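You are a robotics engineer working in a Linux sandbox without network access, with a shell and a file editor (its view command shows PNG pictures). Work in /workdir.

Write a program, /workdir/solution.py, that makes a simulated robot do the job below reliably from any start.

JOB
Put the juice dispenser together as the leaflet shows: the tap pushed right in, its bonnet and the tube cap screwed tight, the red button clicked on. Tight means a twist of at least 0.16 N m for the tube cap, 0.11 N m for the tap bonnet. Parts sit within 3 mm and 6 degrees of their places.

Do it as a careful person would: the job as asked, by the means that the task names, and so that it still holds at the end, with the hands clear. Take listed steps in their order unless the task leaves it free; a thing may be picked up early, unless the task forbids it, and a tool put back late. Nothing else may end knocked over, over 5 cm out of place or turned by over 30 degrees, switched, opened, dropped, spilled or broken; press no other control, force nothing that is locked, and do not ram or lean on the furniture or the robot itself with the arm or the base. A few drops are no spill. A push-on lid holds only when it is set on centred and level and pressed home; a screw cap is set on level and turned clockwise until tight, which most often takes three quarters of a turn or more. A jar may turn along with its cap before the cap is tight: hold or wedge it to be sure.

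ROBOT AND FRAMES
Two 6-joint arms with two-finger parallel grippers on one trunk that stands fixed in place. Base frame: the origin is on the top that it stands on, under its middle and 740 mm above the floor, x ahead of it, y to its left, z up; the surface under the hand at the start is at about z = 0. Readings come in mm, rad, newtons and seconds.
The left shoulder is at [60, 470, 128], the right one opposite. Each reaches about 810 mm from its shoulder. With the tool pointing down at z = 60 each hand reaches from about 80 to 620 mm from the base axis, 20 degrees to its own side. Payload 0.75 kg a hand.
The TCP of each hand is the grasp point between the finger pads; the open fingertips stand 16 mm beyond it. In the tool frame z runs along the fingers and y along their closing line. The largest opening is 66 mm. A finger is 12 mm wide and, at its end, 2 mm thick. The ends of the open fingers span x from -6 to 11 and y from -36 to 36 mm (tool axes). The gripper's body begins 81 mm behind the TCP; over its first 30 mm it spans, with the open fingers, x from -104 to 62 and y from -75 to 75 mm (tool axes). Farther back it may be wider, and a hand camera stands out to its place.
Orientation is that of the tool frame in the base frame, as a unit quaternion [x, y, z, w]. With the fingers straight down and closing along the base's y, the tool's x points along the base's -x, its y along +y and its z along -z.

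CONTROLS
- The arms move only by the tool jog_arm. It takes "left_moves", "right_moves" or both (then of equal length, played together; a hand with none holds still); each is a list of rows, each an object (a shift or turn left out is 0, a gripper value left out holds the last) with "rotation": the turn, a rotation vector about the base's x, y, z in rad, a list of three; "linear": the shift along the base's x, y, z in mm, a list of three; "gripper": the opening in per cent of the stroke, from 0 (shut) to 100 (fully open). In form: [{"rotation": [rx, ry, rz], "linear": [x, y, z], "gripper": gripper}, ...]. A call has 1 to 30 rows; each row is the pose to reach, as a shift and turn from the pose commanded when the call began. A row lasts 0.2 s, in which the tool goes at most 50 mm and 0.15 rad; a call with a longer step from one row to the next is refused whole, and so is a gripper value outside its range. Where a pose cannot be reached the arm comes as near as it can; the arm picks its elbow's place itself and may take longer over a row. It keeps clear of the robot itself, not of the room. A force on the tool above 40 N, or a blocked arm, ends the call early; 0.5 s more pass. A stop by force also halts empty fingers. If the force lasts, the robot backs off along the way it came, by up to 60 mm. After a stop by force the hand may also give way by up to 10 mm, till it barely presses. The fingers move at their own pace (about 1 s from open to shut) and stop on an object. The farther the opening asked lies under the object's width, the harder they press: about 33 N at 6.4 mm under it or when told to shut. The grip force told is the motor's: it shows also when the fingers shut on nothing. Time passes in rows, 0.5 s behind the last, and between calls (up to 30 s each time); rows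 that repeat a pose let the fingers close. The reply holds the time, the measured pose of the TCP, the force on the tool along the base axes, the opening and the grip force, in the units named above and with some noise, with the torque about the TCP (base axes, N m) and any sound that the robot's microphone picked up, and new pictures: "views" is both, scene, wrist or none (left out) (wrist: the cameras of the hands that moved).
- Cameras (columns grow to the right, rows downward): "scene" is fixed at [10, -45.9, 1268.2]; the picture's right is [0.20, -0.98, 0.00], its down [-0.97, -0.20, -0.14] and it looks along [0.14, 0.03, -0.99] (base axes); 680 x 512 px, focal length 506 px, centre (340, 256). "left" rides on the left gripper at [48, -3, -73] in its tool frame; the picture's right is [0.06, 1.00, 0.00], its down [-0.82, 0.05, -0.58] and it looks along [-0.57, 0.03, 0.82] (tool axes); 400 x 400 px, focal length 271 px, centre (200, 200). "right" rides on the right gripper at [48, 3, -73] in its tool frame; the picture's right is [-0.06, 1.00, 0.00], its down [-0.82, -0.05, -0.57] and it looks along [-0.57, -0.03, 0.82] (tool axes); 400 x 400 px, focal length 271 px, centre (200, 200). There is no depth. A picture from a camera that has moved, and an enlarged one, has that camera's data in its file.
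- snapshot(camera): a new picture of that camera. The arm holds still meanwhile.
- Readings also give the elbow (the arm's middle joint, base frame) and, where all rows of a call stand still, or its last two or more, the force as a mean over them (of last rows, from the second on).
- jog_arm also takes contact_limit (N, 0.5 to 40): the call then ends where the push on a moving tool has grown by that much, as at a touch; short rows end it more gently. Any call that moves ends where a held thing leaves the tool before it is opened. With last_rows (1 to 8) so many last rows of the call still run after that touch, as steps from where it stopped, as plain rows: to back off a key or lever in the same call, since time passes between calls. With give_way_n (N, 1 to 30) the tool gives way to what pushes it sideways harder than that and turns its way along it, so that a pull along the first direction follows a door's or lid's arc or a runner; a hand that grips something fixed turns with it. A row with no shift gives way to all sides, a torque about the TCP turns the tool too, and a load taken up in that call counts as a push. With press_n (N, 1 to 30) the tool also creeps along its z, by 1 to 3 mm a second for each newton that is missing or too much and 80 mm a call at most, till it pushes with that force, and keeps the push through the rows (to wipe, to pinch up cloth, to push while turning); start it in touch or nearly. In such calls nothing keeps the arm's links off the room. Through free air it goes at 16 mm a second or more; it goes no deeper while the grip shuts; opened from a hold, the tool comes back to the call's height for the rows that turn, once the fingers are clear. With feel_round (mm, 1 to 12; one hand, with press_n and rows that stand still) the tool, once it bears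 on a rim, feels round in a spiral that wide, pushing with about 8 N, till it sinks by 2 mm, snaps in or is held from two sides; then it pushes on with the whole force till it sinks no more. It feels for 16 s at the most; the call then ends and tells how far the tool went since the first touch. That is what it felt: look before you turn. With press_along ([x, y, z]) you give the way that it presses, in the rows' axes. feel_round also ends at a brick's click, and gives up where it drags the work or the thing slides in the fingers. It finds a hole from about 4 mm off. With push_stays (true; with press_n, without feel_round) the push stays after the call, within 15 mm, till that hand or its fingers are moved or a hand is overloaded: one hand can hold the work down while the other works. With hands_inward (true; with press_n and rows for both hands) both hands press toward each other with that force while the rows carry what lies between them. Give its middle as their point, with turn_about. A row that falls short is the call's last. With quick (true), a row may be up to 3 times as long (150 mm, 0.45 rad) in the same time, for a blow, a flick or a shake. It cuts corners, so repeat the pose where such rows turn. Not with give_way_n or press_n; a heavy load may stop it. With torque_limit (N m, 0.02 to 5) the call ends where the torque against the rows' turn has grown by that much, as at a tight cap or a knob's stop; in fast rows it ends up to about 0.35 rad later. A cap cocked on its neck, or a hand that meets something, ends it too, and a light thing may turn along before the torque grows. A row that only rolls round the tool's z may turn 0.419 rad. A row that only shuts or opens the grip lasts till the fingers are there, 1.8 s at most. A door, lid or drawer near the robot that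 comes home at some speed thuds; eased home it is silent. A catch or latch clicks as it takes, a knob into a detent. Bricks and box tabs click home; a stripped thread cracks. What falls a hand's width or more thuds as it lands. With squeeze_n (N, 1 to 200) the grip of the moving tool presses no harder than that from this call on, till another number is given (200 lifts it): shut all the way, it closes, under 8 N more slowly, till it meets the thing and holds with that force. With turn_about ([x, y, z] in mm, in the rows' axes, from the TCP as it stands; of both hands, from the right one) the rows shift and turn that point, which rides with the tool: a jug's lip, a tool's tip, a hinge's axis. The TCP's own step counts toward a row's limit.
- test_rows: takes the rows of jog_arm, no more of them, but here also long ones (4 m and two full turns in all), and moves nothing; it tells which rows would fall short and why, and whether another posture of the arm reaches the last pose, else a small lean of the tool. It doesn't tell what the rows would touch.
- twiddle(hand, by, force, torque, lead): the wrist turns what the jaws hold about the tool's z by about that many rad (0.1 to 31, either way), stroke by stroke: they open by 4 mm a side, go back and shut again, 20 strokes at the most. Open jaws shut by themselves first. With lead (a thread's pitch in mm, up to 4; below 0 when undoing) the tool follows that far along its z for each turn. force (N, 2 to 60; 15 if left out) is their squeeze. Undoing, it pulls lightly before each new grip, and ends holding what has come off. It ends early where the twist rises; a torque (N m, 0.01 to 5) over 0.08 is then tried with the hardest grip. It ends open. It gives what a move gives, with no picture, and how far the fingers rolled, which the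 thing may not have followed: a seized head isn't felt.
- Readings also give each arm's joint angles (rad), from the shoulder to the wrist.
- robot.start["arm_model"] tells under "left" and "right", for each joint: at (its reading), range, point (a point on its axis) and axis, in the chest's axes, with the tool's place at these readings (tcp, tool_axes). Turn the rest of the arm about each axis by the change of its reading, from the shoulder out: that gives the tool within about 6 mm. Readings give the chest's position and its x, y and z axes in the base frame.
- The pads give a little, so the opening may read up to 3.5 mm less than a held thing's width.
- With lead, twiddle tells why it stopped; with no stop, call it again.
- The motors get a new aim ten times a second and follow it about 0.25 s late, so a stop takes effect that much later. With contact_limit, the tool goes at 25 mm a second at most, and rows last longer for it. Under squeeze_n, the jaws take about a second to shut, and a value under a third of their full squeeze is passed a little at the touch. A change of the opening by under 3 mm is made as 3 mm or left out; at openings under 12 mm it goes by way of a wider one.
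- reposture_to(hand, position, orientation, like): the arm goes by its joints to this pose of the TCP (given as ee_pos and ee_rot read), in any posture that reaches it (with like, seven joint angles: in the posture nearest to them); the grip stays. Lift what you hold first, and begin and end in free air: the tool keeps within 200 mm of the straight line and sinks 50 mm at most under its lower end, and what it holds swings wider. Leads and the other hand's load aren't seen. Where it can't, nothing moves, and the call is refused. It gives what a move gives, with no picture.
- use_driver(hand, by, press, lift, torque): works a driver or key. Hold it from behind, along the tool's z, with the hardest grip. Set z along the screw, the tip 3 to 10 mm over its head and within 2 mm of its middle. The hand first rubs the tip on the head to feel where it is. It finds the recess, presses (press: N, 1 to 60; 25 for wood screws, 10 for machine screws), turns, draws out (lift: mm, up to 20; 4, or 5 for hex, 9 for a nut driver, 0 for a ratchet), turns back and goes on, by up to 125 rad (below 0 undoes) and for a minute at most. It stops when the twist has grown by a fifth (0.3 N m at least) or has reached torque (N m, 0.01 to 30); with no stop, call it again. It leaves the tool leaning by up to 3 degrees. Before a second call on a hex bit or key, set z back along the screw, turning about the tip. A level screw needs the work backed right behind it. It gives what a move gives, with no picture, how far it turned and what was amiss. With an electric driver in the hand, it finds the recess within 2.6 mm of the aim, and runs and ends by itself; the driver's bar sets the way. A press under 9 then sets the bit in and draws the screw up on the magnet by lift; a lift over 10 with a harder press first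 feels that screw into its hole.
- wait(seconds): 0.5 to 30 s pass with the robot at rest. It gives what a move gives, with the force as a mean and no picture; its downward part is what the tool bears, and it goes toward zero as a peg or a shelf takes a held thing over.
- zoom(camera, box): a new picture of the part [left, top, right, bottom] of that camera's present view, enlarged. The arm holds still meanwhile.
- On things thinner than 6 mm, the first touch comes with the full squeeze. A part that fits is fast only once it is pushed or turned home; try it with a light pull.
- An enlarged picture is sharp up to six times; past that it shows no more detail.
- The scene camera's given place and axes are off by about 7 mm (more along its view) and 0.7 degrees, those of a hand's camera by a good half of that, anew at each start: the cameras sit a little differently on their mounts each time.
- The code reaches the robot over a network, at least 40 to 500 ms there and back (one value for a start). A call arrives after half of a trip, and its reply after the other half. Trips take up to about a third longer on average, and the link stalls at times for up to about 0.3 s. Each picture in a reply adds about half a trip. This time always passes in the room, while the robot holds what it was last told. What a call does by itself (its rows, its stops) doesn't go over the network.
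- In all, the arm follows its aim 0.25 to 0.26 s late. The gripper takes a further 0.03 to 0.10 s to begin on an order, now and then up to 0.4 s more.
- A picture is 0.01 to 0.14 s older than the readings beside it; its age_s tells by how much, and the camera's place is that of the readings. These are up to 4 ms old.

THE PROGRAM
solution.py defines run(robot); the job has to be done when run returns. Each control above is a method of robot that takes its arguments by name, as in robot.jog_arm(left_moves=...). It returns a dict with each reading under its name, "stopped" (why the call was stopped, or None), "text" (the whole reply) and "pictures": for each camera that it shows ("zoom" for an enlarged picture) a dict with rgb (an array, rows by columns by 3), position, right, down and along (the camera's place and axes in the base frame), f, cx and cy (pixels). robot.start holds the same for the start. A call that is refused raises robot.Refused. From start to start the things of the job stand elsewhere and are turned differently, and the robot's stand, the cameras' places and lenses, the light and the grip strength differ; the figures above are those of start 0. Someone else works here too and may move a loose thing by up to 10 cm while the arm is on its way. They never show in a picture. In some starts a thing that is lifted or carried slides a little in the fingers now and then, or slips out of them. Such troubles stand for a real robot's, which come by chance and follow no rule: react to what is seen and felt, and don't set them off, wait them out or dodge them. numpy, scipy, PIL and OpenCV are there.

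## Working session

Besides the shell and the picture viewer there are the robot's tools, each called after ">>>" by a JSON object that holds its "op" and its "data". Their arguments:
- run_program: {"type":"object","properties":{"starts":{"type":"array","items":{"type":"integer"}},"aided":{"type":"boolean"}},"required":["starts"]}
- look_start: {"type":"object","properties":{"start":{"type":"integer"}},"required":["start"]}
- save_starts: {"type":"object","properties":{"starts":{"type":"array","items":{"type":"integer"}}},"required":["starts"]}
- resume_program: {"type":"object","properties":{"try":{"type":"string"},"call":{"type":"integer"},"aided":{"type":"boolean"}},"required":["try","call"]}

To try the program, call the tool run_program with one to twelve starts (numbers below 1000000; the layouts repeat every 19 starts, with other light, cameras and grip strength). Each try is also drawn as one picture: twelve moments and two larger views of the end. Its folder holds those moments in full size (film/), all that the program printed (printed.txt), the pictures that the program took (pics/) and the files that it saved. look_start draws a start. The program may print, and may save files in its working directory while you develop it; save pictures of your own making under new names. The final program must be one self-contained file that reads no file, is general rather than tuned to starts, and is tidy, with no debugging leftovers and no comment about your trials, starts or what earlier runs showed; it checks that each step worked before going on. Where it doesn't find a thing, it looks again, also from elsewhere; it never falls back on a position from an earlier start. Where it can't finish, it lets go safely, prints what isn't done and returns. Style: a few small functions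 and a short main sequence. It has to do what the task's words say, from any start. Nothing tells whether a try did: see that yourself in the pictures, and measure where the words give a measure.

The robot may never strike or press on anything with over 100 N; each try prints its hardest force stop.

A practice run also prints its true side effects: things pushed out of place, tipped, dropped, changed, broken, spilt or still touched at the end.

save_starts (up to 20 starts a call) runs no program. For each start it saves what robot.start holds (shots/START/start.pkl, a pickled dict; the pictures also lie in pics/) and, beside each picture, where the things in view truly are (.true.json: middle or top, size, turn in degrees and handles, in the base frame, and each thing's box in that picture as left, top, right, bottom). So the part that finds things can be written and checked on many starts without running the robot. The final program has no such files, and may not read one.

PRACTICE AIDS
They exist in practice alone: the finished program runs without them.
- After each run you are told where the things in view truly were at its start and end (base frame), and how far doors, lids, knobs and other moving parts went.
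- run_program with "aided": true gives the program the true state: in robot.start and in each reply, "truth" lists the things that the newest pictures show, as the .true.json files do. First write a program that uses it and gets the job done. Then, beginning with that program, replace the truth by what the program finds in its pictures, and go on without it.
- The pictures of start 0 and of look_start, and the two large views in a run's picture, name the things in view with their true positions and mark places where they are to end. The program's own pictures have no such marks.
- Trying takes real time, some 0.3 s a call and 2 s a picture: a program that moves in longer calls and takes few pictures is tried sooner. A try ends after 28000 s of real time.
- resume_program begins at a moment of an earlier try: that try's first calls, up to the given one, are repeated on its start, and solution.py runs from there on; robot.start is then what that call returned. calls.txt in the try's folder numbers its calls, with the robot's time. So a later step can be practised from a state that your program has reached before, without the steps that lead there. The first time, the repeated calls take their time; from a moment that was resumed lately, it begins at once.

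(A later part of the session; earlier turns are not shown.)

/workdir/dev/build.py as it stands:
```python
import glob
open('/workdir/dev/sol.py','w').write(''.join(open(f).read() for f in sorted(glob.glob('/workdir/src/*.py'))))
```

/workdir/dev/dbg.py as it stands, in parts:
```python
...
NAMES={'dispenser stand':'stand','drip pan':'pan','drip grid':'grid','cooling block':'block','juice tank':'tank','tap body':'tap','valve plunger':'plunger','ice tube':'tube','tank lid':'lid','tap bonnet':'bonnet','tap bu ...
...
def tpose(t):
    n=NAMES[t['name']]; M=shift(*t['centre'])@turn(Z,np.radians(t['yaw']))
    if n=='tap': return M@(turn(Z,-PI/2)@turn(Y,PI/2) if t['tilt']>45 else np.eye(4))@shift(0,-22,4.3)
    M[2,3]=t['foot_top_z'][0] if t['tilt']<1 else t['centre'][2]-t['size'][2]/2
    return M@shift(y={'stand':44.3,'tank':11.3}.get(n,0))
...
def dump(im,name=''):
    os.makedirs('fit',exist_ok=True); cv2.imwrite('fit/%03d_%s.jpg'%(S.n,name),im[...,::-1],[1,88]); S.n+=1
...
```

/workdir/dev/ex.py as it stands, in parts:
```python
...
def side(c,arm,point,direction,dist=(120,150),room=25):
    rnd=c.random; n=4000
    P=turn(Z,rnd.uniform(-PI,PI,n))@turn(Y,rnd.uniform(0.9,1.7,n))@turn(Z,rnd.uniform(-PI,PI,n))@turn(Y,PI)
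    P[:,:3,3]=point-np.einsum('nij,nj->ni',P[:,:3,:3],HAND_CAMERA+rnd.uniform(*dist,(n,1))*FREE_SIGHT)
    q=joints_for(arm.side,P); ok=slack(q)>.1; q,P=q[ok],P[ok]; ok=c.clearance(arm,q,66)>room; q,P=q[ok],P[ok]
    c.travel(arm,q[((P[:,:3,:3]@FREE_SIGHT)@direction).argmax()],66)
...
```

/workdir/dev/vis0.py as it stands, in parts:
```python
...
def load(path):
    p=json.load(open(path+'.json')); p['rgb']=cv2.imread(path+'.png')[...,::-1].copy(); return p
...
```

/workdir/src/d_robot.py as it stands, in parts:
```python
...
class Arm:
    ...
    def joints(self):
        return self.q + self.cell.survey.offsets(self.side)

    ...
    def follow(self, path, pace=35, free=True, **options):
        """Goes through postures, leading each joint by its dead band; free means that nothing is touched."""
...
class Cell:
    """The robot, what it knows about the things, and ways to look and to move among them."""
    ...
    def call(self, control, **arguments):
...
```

```bash
cd /workdir; for r in 010 011 018 020 023 026 027 043 049 052; do echo "=== $r"; cat runs/${r}_start16/solution.py; done; cat tool_layouts.py; ls shots shots/3/pics
```

```text
=== 010
import sys; sys.path.insert(0,'/workdir/dev')
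from dbg import *
def run(robot):
    c=Cell(robot); from_truth(c,16); T=c.things
    for arm in c.arms:
        home=arm.joints
        calibrate(c,arm); c.travel(arm,np.array([0,-.5,1.9,0,1.5,0]))
        log('CAL',np.degrees(c.survey.offsets(arm.side)),c.survey.errors[12-6*arm.side:][:3],np.degrees(c.survey.errors[12-6*arm.side:][3:6]))
    log('sd',np.sqrt(np.diag(c.survey.covariance))[:24]*np.tile([57.3]*6+[1]*3+[57.3]*3,2))
    checkpoint(c,'cal')
    arm=c.left
    goal=T['stand'].pose@shift(0,-121,7)
    cost,g=plan_grasp(c,arm,T['pan'],goal,np.array([0,0,40.])); log(cost,vec(g))
    log(pick(c,arm,T['pan'],g)); state(arm,'picked'); log('grip',vec(arm.grip@g))
    checkpoint(c,'pan')
=== 011
import sys; sys.path.insert(0,'/workdir/dev')
from dbg import *
def put(c,arm,thing,goal_of,target,away,gap):
    cost,poses=best_turn(c,arm,thing,goal_of(),inv(arm.grip)[None],[shift(*away/2),shift(*away)],arm.gap+4)
    spin=inv(goal_of())@poses[0]@arm.grip; log('put cost',cost)
    tool=lambda f: shift(*away*f)@goal_of()@spin@inv(arm.grip)
    c.travel(arm,tool(1))
    for f in (.4,.15):
        v=c.hand_view(arm); c.sight_held(v); c.sight(v,target)
        arm.glide(tool(f+.1)); arm.settle(tool(f)); state(arm,'hover',tool(f))
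    v=c.hand_view(arm); c.sight_held(v); c.sight(v,target)
    arm.settle(tool(.1)); state(arm,'hover',tool(.1))
    arm.glide(tool(0),pace=3); state(arm,'down',tool(0))
    arm.glide(shift(z=-3)@tool(0),pace=3,free=False); state(arm,'down-3',tool(0))
    v=c.hand_view(arm); c.sight_held(v); c.sight(v,target); log('in place',vec(inv(goal_of()@spin)@thing.pose))
    arm.set_gap(gap); arm.held=None; state(arm,'open',tool(0))
    c.expect(thing,goal_of()@spin,spread(2,1,.02,.02))
    arm.glide(shift(*away*1.3)@arm.pose)
    v=c.hand_view(arm); c.sight(v,target); c.sight(v,thing);  log('in place',vec(inv(goal_of()@spin)@thing.pose))
    truth(c,thing.name)
def run(robot):
    c=restore(robot,'010_start16/cal'); T=c.things
    arm=c.left
    for n,rel,h in(('pan',shift(0,-121,7),40),('grid',shift(0,-121,10),45),('block',shift(0,0,112),65)):
        goal=lambda: T['stand'].pose@rel; away=np.array([0,0,h*1.])
        t=time.time(); cost,g=plan_grasp(c,arm,T[n],goal(),away); log(n,cost,vec(g),time.time()-t)
        log(pick(c,arm,T[n],g)); state(arm,'picked'); log('grip',vec(arm.grip@g))
        put(c,arm,T[n],goal,T['stand'],away,GRASPS[n][0]+7)
        checkpoint(c,n)
=== 018
import sys; sys.path.insert(0,'/workdir/dev')
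from ex import *
def run(robot):
    c=restore(robot,'011_start16/pan'); T=c.things; arm=c.left; st=T['stand']
    for n,rel,mouth in(('grid',shift(0,-120.2,9),13),('block',shift(0,0,112),23),('tank',shift(0,0,135),12)):
        goal=fetch(c,arm,T[n],lambda: st.pose@rel,UP*(mouth+30))
        tool=hover(c,arm,T[n],goal,st,UP,(mouth+30,mouth+12,mouth+3))
        arm.glide(tool(0),pace=3,free=False); state(arm,'down',tool(0))
        arm.jog([arm.command]*3,press_n=4,press_along=[0,0,-1]); state(arm,'pressed',tool(0))
        seen(c,arm,T[n],goal,st)
        release(c,arm,T[n],GRASPS[n][0]+7,UP*50); seen(c,arm,T[n],goal,st); truth(c,n)
        checkpoint(c,n)
=== 020
import sys; sys.path.insert(0,'/workdir/dev')
from ex import *
def run(robot):
    c=restore(robot,'018_start16/grid'); T=c.things; arm=c.left; st=T['stand']
    for n,rel,mouth in(('block',shift(0,0,112),23),('tank',shift(0,0,135),12)):
        goal=fetch(c,arm,T[n],lambda: st.pose@rel,UP*(mouth+30))
        tool=hover(c,arm,T[n],goal,st,UP,(mouth+30,mouth+12,mouth+3))
        arm.glide(tool(0),pace=3,free=False); state(arm,'down',tool(0))
        arm.jog([arm.command]*3,press_n=4,press_along=[0,0,-1]); state(arm,'pressed',tool(0))
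        seen(c,arm,T[n],goal,st)
        release(c,arm,T[n],GRASPS[n][0]+7,UP*50); seen(c,arm,T[n],goal,st); truth(c,n)
        checkpoint(c,n)
=== 023
import sys; sys.path.insert(0,'/workdir/dev')
from ex import *
def run(robot):
    c=restore(robot,'020_start16/tank'); T=c.things; st=T['stand']; tap=T['tap']; tank=T['tank']; L,R=c.arms
    L.glide(shift(z=30)@L.pose)
    c.travel(L,shift(250,330,250)@turn(Y,PI))
    rest=turn(Y,PI/2); rest[2,3]=12.2; spot=shift(430,20)@rest
    goal=fetch(c,R,tap,lambda: spot,UP*40)
    tool=lambda d: shift(z=d)@spot@inv(R.grip)
    c.travel(R,tool(40)); c.sight_held(c.hand_view(R)); R.glide(tool(8)); R.settle(tool(5),(3,3,1.5)); R.glide(tool(0),pace=3,free=False); state(R,'down',tool(0))
    release(c,R,tap,66,UP*50); c.sight(c.hand_view(R),tap); truth(c,'tap')
    c.travel(R,shift(250,-250,250)@turn(Y,PI))
    checkpoint(c,'relayed')
    goal=lambda: tank.pose@shift(0,-TAP_OUT,SPIGOT_HEIGHT); out=-tank.pose[:3,1]
    goal=fetch(c,L,tap,goal,out*45)
    tool=hover(c,L,tap,goal,tank,out,(50,35,25)); shot(c,'left'); truth(c,'tap','tank')
    checkpoint(c,'taphover')
=== 026
import sys; sys.path.insert(0,'/workdir/dev')
from ex import *
def run(robot):
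    c=restore(robot,'023_start16/taphover'); T=c.things; st=T['stand']; tap=T['tap']; tank=T['tank']; L,R=c.arms
    goal=lambda: tank.pose@shift(0,-TAP_OUT,SPIGOT_HEIGHT); out=-tank.pose[:3,1]; tool=goal()@inv(L.grip); Rm=tank.pose[:3,:3]
    log('short',L.push(tool,-out,14,6)); state(L,'pushed',tool); truth(c,'tap','tank')
    L.relax(); state(L,'relaxed',tool); truth(c,'tap','tank')
    log('short',L.push(tool,out,8,5,2)); state(L,'pulled',tool); truth(c,'tap','tank'); shot(c,'left')
    log('short',L.push(tool,-out,14,6)); state(L,'pushed',tool); L.relax(); truth(c,'tap','tank')
    seen(c,L,tap,goal,tank); release(c,L,tap,66,-L.pose[:3,2]*50); seen(c,L,tap,goal,tank); truth(c,'tap','tank')
    c.travel(L,shift(250,330,250)@turn(Y,PI))
    checkpoint(c,'tap')
    pl=T['plunger']
    goal=fetch(c,R,pl,lambda: tap.pose@shift(z=-5),UP*55)
    tool=hover(c,R,pl,goal,tap,UP,(55,42,32)); shot(c,'right'); truth(c,'plunger','tap')
    checkpoint(c,'plhover')
=== 027
import sys; sys.path.insert(0,'/workdir/dev')
from ex import *
def run(robot):
    c=restore(robot,'026_start16/plhover'); T=c.things; st=T['stand']; tap=T['tap']; tank=T['tank']; L,R=c.arms; pl=T['plunger']; bo=T['bonnet']
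    side(c,L,apply(tap.pose,np.array([0,0,30.])),np.array([0,-1,-.2])); top=apply(tap.pose,np.array([0,0,25.]))
    zoomed(c,L,top,'side'); zoomed(c,R,top,'top',40)
    tool=shift(z=-37)@R.pose
    log('short',R.push(tool,-UP,8,4)); state(R,'pushed',tool); truth(c,'plunger','tap'); zoomed(c,L,top,'side')
    R.relax(); release(c,R,pl,20,UP*40); truth(c,'plunger','tap'); zoomed(c,L,top,'side'); zoomed(c,R,top,'top',40)
    checkpoint(c,'plunger')
=== 043
import sys; sys.path.insert(0,'/workdir/dev')
from ex import *
def run(robot):
    c=restore(robot,'027_start16/plunger'); T=c.things; st=T['stand']; tap=T['tap']; tank=T['tank']; L,R=c.arms; pl=T['plunger']; bo=T['bonnet']
    R.glide(shift(z=30)@R.pose)
    swing=adjoint(shift(y=121.5))
    tapcov=swing@spread(1.5,.5,.003,.05)@swing.T+spread(1,.7,.015,.01)
    c.expect(tap,st.pose@shift(0,-121.5,155),tapcov)
    c.expect(pl,tap.pose@shift(z=-6.3),spread(1.5,1,.03,.01))
    G=from_above(9,[0],0)
    cost,P=best_turn(c,R,bo,bo.pose,G,[shift(z=60)],55); g=inv(bo.pose)@P[0]
    log(pick(c,R,bo,g)); log('grip',vec(R.grip@g))
    W=tap.pose@shift(z=10)@turn(Z,ROUND)@G[0]; q=joints_for(-1,W)
    log('slack',slack(q).round(2)); log('room',c.clearance(R,q,42,[tap,pl,bo]).round())
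    busy=joints_for(-1,np.array([tap.pose@shift(z=z)@turn(Z,ROUND[k])@G[0]@shift(-b) for k,z,b in((12,70,30),(12,50,20),(14,10,0),(11,10,0),(8,10,0))]))
    brace(c,L,10,busy); truth(c,'tank','tap')
    spin=turn(Z,ROUND[12])@G[0]@inv(g)
    tool=over_stem(c,R,spin,-13,-20.5)
    checkpoint(c,'bothrough')
    goal=shift(*tap.pose[:3,3])@shift(z=20)@shift(*-bo.pose[:3,3])@R.pose
    log('short',R.push(goal,-UP,R.force[2]+5,12,2)); state(R,'pushed',goal); truth(c,'bonnet','plunger','tap','tank')
    log(S.truth['bonnet'])
    zoomed(c,R,apply(bo.pose,np.array([0,0,0.])),'bonnet',70)
    checkpoint(c,'boset')
=== 049
import sys; sys.path.insert(0,'/workdir/dev')
from ex import *
def run(robot):
    c=restore(robot,'048_start16/s2'); T=c.things; st=T['stand']; tap=T['tap']; tank=T['tank']; L,R=c.arms; pl=T['plunger']; bo=T['bonnet']; bu=T['button']
    R.glide(shift(z=50)@R.pose); state(L,'brace'); log('lag',L.command[:3,3]-L.pose[:3,3])
    c.expect(bo,tap.pose@shift(z=10.5),spread(2,1.5,.02,.02))
    v=c.hand_view(R); c.sight(v,bo); c.sight(v,tap); log('bonnet in tap',vec(inv(tap.pose)@bo.pose))
    goal=lambda: tap.pose@shift(z=33)
    g=fetch(c,R,bu,goal,np.array([0,0,50.])); spin=inv(goal())@g()
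    checkpoint(c,'bupicked')
    tool=over_stem(c,R,spin,0,-4.5); log('tool',tool and tool(0)[:3,3])
    checkpoint(c,'buset'); shot(c,'right',tag='set')
=== 052
import sys; sys.path.insert(0,'/workdir/dev')
from ex import *
def run(robot):
    c=restore(robot,'051_start16/pressed'); T=c.things; L,R=c.arms; bu=T['button']; tank=T['tank']; tube=T['tube']
    R.relax(); release(c,R,bu,34,(0,0,60)); L.relax(); L.glide(shift(z=30)@L.pose); truth(c,'button','bonnet','tap','tank')
    c.travel(L,np.array([-.1,-.4,1.6,0,1.7,0]),66)
    checkpoint(c,'button')
    goal=lambda: tank.pose@shift(z=3)
    for arm in R,L:
        for h in 30,60,90,125,135:
            cost,g=plan_grasp(c,arm,tube,goal(),np.array([0,0,float(h)])); log(arm.name,h,cost,vec(g))
    for n,z in(('cap',117),('lid',112)):
        for h in 10,20,30,50:
            cost,g=plan_grasp(c,R,T[n],tank.pose@shift(z=z),np.array([0,0,float(h)])); log(n,h,cost,vec(g))
    side(c,R,tube.pose[:3,3]+(0,0,20),np.array([1,0,-.3]),(130,160)); shot(c,'right',tag='tube'); zoomed(c,R,tube.pose[:3,3]+(0,0,15),'foot',70)
import json,glob,numpy as np
from PIL import Image
from collections import defaultdict
D=defaultdict(dict)
for s in range(19):
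    for c in ['scene','left','right']:
        t=json.load(open(f'shots/{s}/pics/000_{c}.true.json'))
        for th in t['things']:
            D[th['name']][s]=th
for n,d in D.items():
    print(n)
    for s in range(19):
        if s in d:
            th=d[s]; print('  ',s,th['centre'],th['size'],th['yaw'],th['tilt'],th['foot_top_z'],{k:v for k,v in th.items() if k not in('name','centre','size','yaw','tilt','foot_top_z','box')})
        else: print('  ',s,'-')
ims=[Image.open(f'shots/{s}/pics/000_scene.png') for s in range(19)]
for k in range(0,19,6):
    W=Image.new('RGB',(680*3,512*2))
    for i,im in enumerate(ims[k:k+6]): W.paste(im,(680*(i%3),512*(i//3)))
    W.save(f'pics/lay{k}.png')
shots:
0
1
10
11
12
13
14
15
16
17
18
2
3
4
5
6
7
8
9

shots/3/pics:
000_left.json
000_left.png
000_left.true.json
000_right.json
000_right.png
000_right.true.json
000_scene.json
000_scene.png
000_scene.true.json
```

View /workdir/start0/pics/000_scene.png

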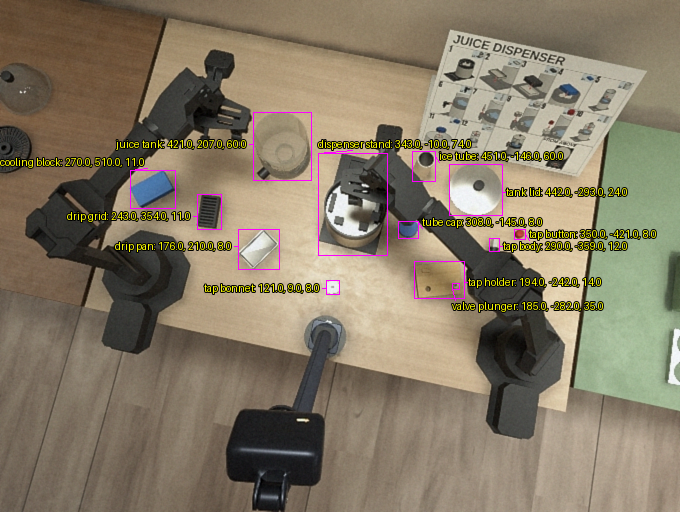

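```bash
cd /workdir/dev; python3 build.py; cat > lay.py <<'E'
import json
from dbg import *
def layout(s):
    D={}
    for c in('scene','left','right'):
        for t in json.load(open(f'/workdir/shots/{s}/pics/000_{c}.true.json'))['things']:
            if t['name'] in NAMES: D[NAMES[t['name']]]=t
    return D
if __name__=='__main__':
    N='stand pan grid block tank tap holder plunger bonnet button tube cap lid leaflet'.split()
    print('  ',*['%-13s'%n for n in N])
    for s in range(19):
        D=layout(s); print('%2d'%s,*[('%d,%d'%tuple(tpose(D[n])[:2,3])+(',%d'%D[n]['yaw'] if n in('stand','tank','tap','holder') else '')).ljust(13) if n in D else '-'.ljust(13) for n in N])
    print(layout(0)['tap'],layout(0)['holder'],layout(0)['plunger'],layout(0)['leaflet'])
    print([ (s,layout(s)['tap']['tilt'],layout(s)['tap']['foot_top_z']) for s in range(19) if 'tap' in layout(s)])
E
python3 lay.py; ls ../pics | head -50
```

```text
   stand         pan           grid          block         tank          tap           holder        plunger       bonnet        button        tube          cap           lid           leaflet      
 0 298,-8,88     176,210       243,354       270,510       430,201,-122  268,-364,2    194,-242,-72  185,-282      121,9         350,-421      451,-146      308,-145      442,-293      -            
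 1 408,-25,-77   178,-92       167,119       127,285       368,290,95    181,-393,89   270,-305,-90  249,-340      278,-176      98,-336       410,-194      340,-190      418,-360      624,-321     
 2 328,41,95     213,259       426,453       275,420       417,260,43    68,-273,-84   202,-152,-94  179,-186      309,-100      -             469,-140      397,-89       392,-323      619,-216     
 3 294,3,96      345,457       269,258       218,457       508,229,47    89,-76,-109   265,-213,-85  247,-249      170,-170      154,-333      440,-158      387,-258      396,-374      629,-250     
 4 412,0,-88     385,202       227,157       277,345       592,246,60    192,-26,-152  234,-232,-77  221,-271      331,-133      165,-341      456,-172      338,-248      398,-418      -            
 5 428,2,-87     146,101       179,314       450,429       404,250,47    289,-421,-134 284,-252,-79  270,-291      211,-121      86,-204       423,-146      327,-131      433,-276      619,-336     
 6 418,5,-79     200,200       447,391       233,351       524,207,139   301,-154,-162 213,-262,-91  192,-297      198,-127      173,-385      429,-166      354,-155      370,-319      627,-265     
 7 240,-20,87    302,157       153,356       79,166        372,335,-54   35,-174,56    227,-314,-93  205,-348      167,-177      244,-478      483,-41       359,-176      368,-323      575,-320     
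 8 431,-3,-92    230,147       375,187       256,479       523,210,177   34,-244,-13   272,-309,-86  253,-345      81,-106       184,-347      440,-130      260,-176      420,-281      627,-261     
 9 339,-61,-89   46,238        105,54        336,100       490,183,16    174,-176,-42  205,-308,-98  -             67,-216       63,-315       378,-204      303,-183      362,-339      579,-330     
10 386,-34,-85   171,253       520,298       277,350       498,144,103   83,-230,126   233,-331,-94  210,-364      158,-68       337,-523      423,-222      301,-215      367,-341      570,-353     
11 394,6,-95     162,106       251,210       137,323       392,271,-11   169,-375,-37  282,-263,-93  259,-297      183,-110      136,-247      450,-119      296,-127      380,-451      601,-291     
12 300,94,88     250,311       282,479       142,191       437,304,2     437,-162,154  206,-208,-117 171,-230      110,40        362,-451      426,-77       188,-55       374,-317      578,-213     
13 333,-16,93    176,165       301,243       233,411       495,167,-108  153,-135,-22  285,-267,-90  264,-302      203,22        97,-296       428,-131      271,-153      432,-259      628,-300     
14 313,-39,-85   344,381       107,125       223,166       402,195,43    89,-177,151   223,-323,-92  201,-357      249,-226      331,-503      409,-200      341,-228      351,-351      568,-354     
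15 350,50,-90    266,395       411,517       4,175         483,229,-109  146,-94,170   225,-245,-89  204,-280      118,-8        12,-243       349,-135      220,-87       353,-270      550,-274     
16 258,-27,-103  481,12        195,154       174,347       380,324,-27   349,-502,29   167,-317,-112 135,-342      168,-184      185,-425      467,-103      336,-194      360,-320      565,-388     
17 554,63,-88    200,231       155,16        251,441       413,270,141   292,66,-90    238,-242,-96  214,-275      176,-137      95,-332       442,-169      332,-40       368,-388      629,-280     
18 421,5,-73     177,-2        309,251       166,259       449,349,61    224,-446,-28  270,-255,-90  249,-290      81,-177       174,-338      430,-182      358,-209      412,-371      629,-280     
a.png
b.png
c.png
lay0.png
lay12.png
lay18.png
lay6.pngTraceback (most recent call last):
  File "/workdir/dev/lay.py", line 14, in <module>
    print(layout(0)['tap'],layout(0)['holder'],layout(0)['plunger'],layout(0)['leaflet'])
                                                                    ~~~~~~~~~^^^^^^^^^^^
KeyError: 'leaflet'
```

View /workdir/pics/lay0.png

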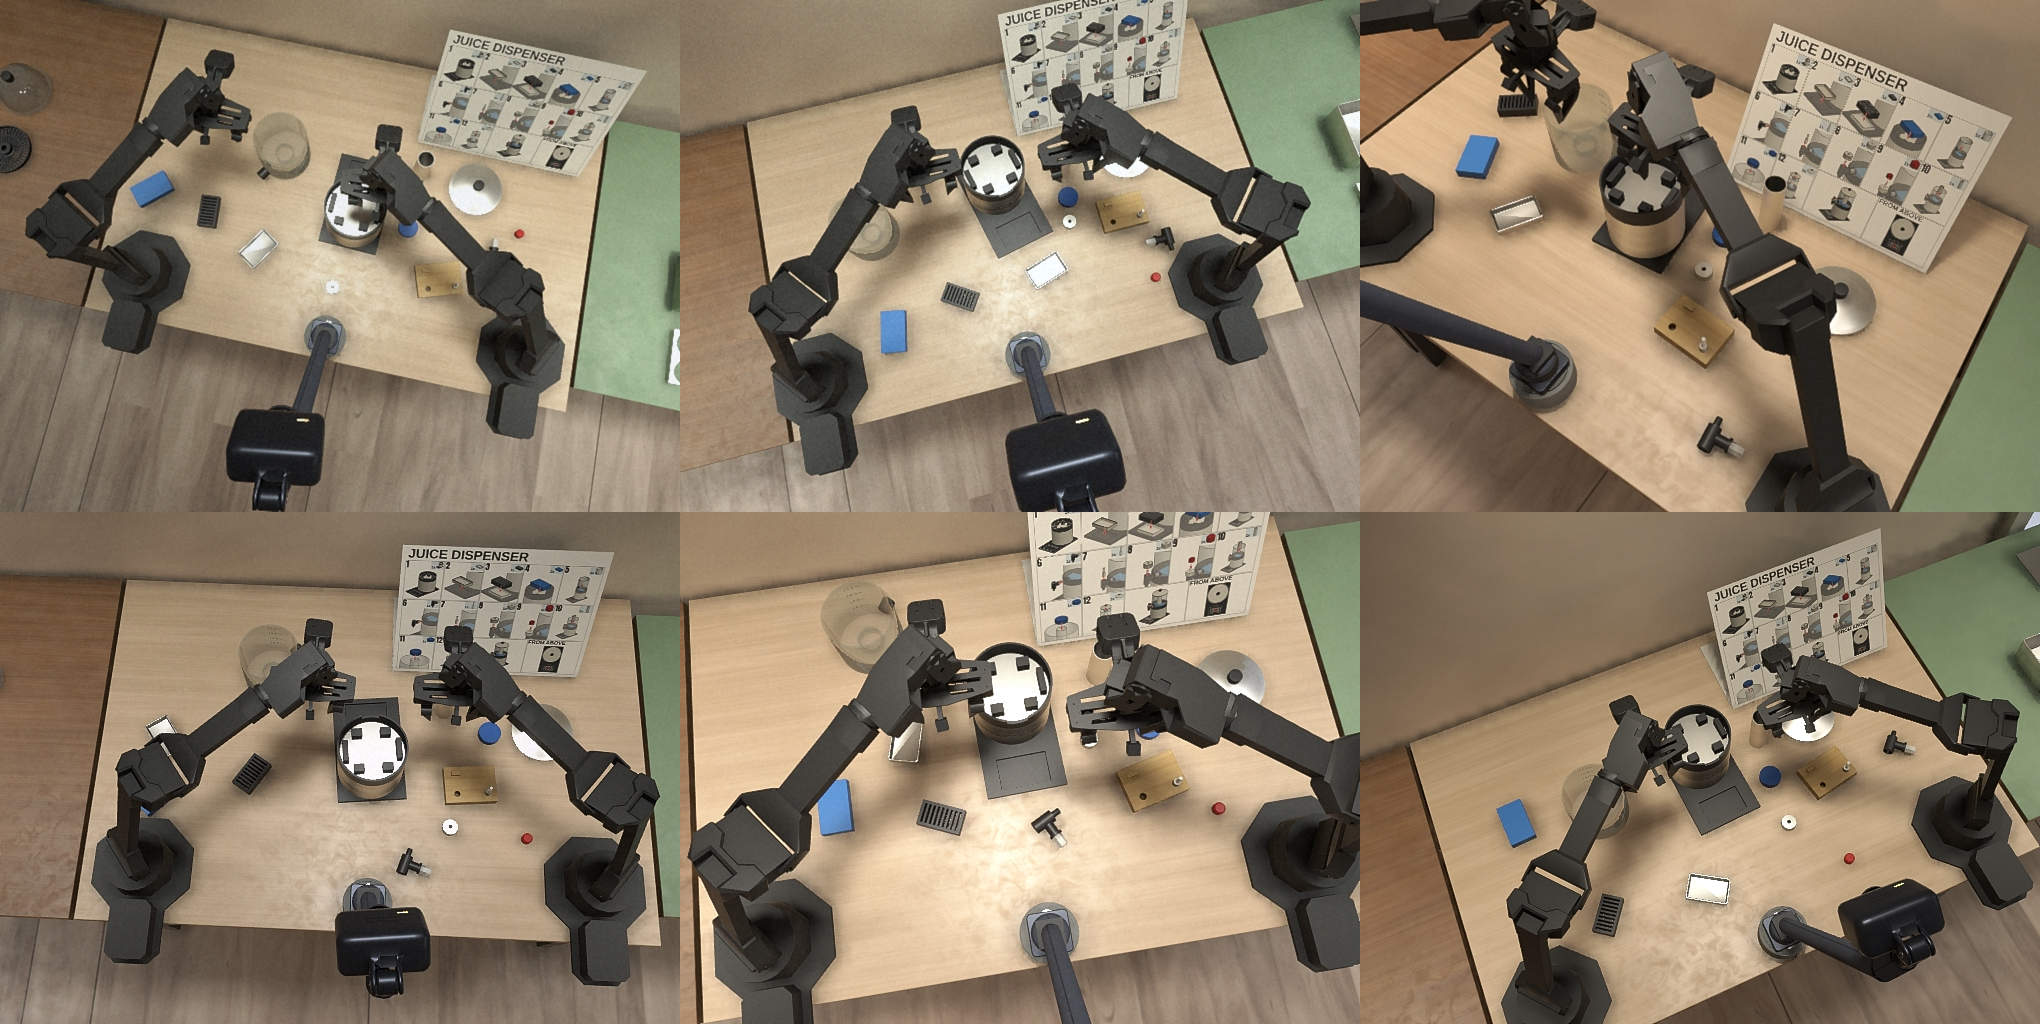

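```bash
cd /workdir; cat > solution.py <<'E'
import sys; sys.path.insert(0,'/workdir/dev')
from dbg import *
def run(robot):
    t=time.time(); c=Cell(robot)
    for arm in c.arms:
        up=np.array([arm.joints[0],-.2,.9,0,1.9,0]); side=up.copy(); side[0]=-1.6
        r=arm.follow([up,side]); 
        if r: print(r)
    P=[c.call('zoom',camera='scene',box=[u,v,u+340,v+256]) for v in(0,256) for u in(0,340)]
    full=c.call('snapshot',camera='scene')
    pickle.dump(dict(tiles=[p['pictures']['zoom'] for p in P],full=full['pictures']['scene'],truth=full['truth'],q=[a.q for a in c.arms]),open('scene.pkl','wb'))
    print('wall',t,time.time(),full['time_s'])
E
python3 - <<'E'
import pickle,numpy as np
for s in range(19):
    d=pickle.load(open(f'shots/{s}/start.pkl','rb')); p=d['pictures']['scene']; print(s,np.round(p['position']),np.round(p['along'],2),round(p['f']),p['rgb'].shape,d['left_ee_pos'],d['right_ee_pos'])
print([(j['range']) for j in d['arm_model']['left']['joints']] if 'joints' in d['arm_model']['left'] else d['arm_model']['left'])
E
```

```text
0 [  10.  -46. 1268.] [ 0.14  0.03 -0.99] 506 (512, 680, 3) [364.0, 293.5, 263.2] [284.2, -47.0, 261.2]
1 [ -33.    9. 1172.] [ 0.21 -0.05 -0.98] 505 (512, 680, 3) [336.3, 103.2, 260.3] [308.0, -172.6, 261.1]
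2 [-180. -409.  972.] [ 0.44  0.3  -0.85] 633 (512, 680, 3) [293.2, 197.1, 262.2] [284.0, -52.1, 260.8]
3 [-169.   42. 1468.] [ 0.29  0.01 -0.96] 703 (512, 680, 3) [329.5, 125.0, 261.7] [327.5, -130.1, 262.0]
4 [  29.   51. 1109.] [ 0.25 -0.04 -0.97] 623 (512, 680, 3) [336.7, 104.9, 260.1] [257.2, -129.6, 301.6]
5 [-192.  258. 1474.] [ 0.37 -0.16 -0.92] 703 (512, 680, 3) [324.8, 136.2, 260.8] [317.2, -155.0, 262.1]
6 [-119. -140. 1431.] [ 0.26  0.09 -0.96] 703 (512, 680, 3) [339.6, 93.4, 260.8] [255.3, -132.8, 301.5]
7 [-219.  527.  975.] [ 0.39 -0.52 -0.76] 656 (512, 680, 3) [299.9, 469.5, 319.0] [327.3, -366.4, 323.5]
8 [-254. -209. 1478.] [ 0.31  0.15 -0.94] 703 (512, 680, 3) [315.6, 158.3, 261.0] [314.4, -160.2, 260.7]
9 [ -62.  -55. 1191.] [ 0.22 -0.04 -0.98] 447 (512, 680, 3) [395.5, 471.1, 257.0] [314.7, -366.7, 262.9]
10 [-166.  -92. 1445.] [ 0.29  0.03 -0.96] 703 (512, 680, 3) [334.7, 111.2, 260.6] [318.1, -152.7, 283.2]
11 [-326.  -47. 1432.] [ 0.39  0.01 -0.92] 703 (512, 680, 3) [338.4, 99.0, 260.0] [305.3, -176.2, 261.6]
12 [ -32. -239. 1148.] [ 0.22  0.18 -0.96] 630 (512, 680, 3) [303.1, 180.9, 262.0] [284.6, -48.4, 261.4]
13 [  31.  -42. 1173.] [ 0.2   0.04 -0.98] 548 (512, 680, 3) [320.5, 147.3, 261.6] [337.4, -101.0, 262.1]
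14 [-236.  432.  972.] [ 0.43 -0.48 -0.76] 662 (512, 680, 3) [395.9, 469.2, 256.9] [324.4, -263.8, 261.7]
15 [-485. -553.  725.] [ 0.64  0.52 -0.57] 528 (512, 680, 3) [311.9, 164.0, 261.1] [256.3, -131.6, 305.4]
16 [-243. -225. 1483.] [ 0.28  0.1  -0.95] 703 (512, 680, 3) [287.8, 20.8, 263.6] [286.9, -206.4, 287.8]
17 [  24.  -99. 1145.] [ 0.21  0.11 -0.97] 496 (512, 680, 3) [313.7, 161.1, 262.3] [344.4, -78.6, 261.5]
18 [  47. -215. 1168.] [ 0.17  0.14 -0.98] 528 (512, 680, 3) [284.1, 47.0, 260.4] [307.5, -172.3, 261.3]
{'at': [1.08402, 0.51295, 0.0, 0.71855, -0.00017, 1.92649, 1.07896], 'range': [[-3.05433, 3.05433], [-1.81514, 1.22173], [0.0, 0.0], [0.03491, 3.10669], [-3.05433, 3.05433], [-1.8326, 2.19911], [-3.05433, 3.05433]], 'point': [[60.0, 470.0, -48.0], [60.0, 470.0, 0.0], [60.0, 470.0, 0.0], [153.1, 294.0, 232.2], [241.4, 127.3, 298.8], [285.5, 44.0, 332.1], [284.7, 45.5, 227.3]], 'axis': [[0.0, 0.0, -1.0], [0.8838, 0.4678, 0.0], [0.0, 0.0, 0.0], [0.8838, 0.4678, 0.0], [-0.4411, 0.8334, -0.3329], [0.8838, 0.4679, 0.0001], [0.0076, -0.0146, 0.9999]], 'slides': [False, False, False, False, False, False, False], 'tcp': [284.1, 46.9, 132.3], 'tool_axes': [[-1.0, 0.0042, 0.0068], [0.0043, 0.9999, 0.0145], [-0.0068, 0.0146, -0.9999]]}
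```

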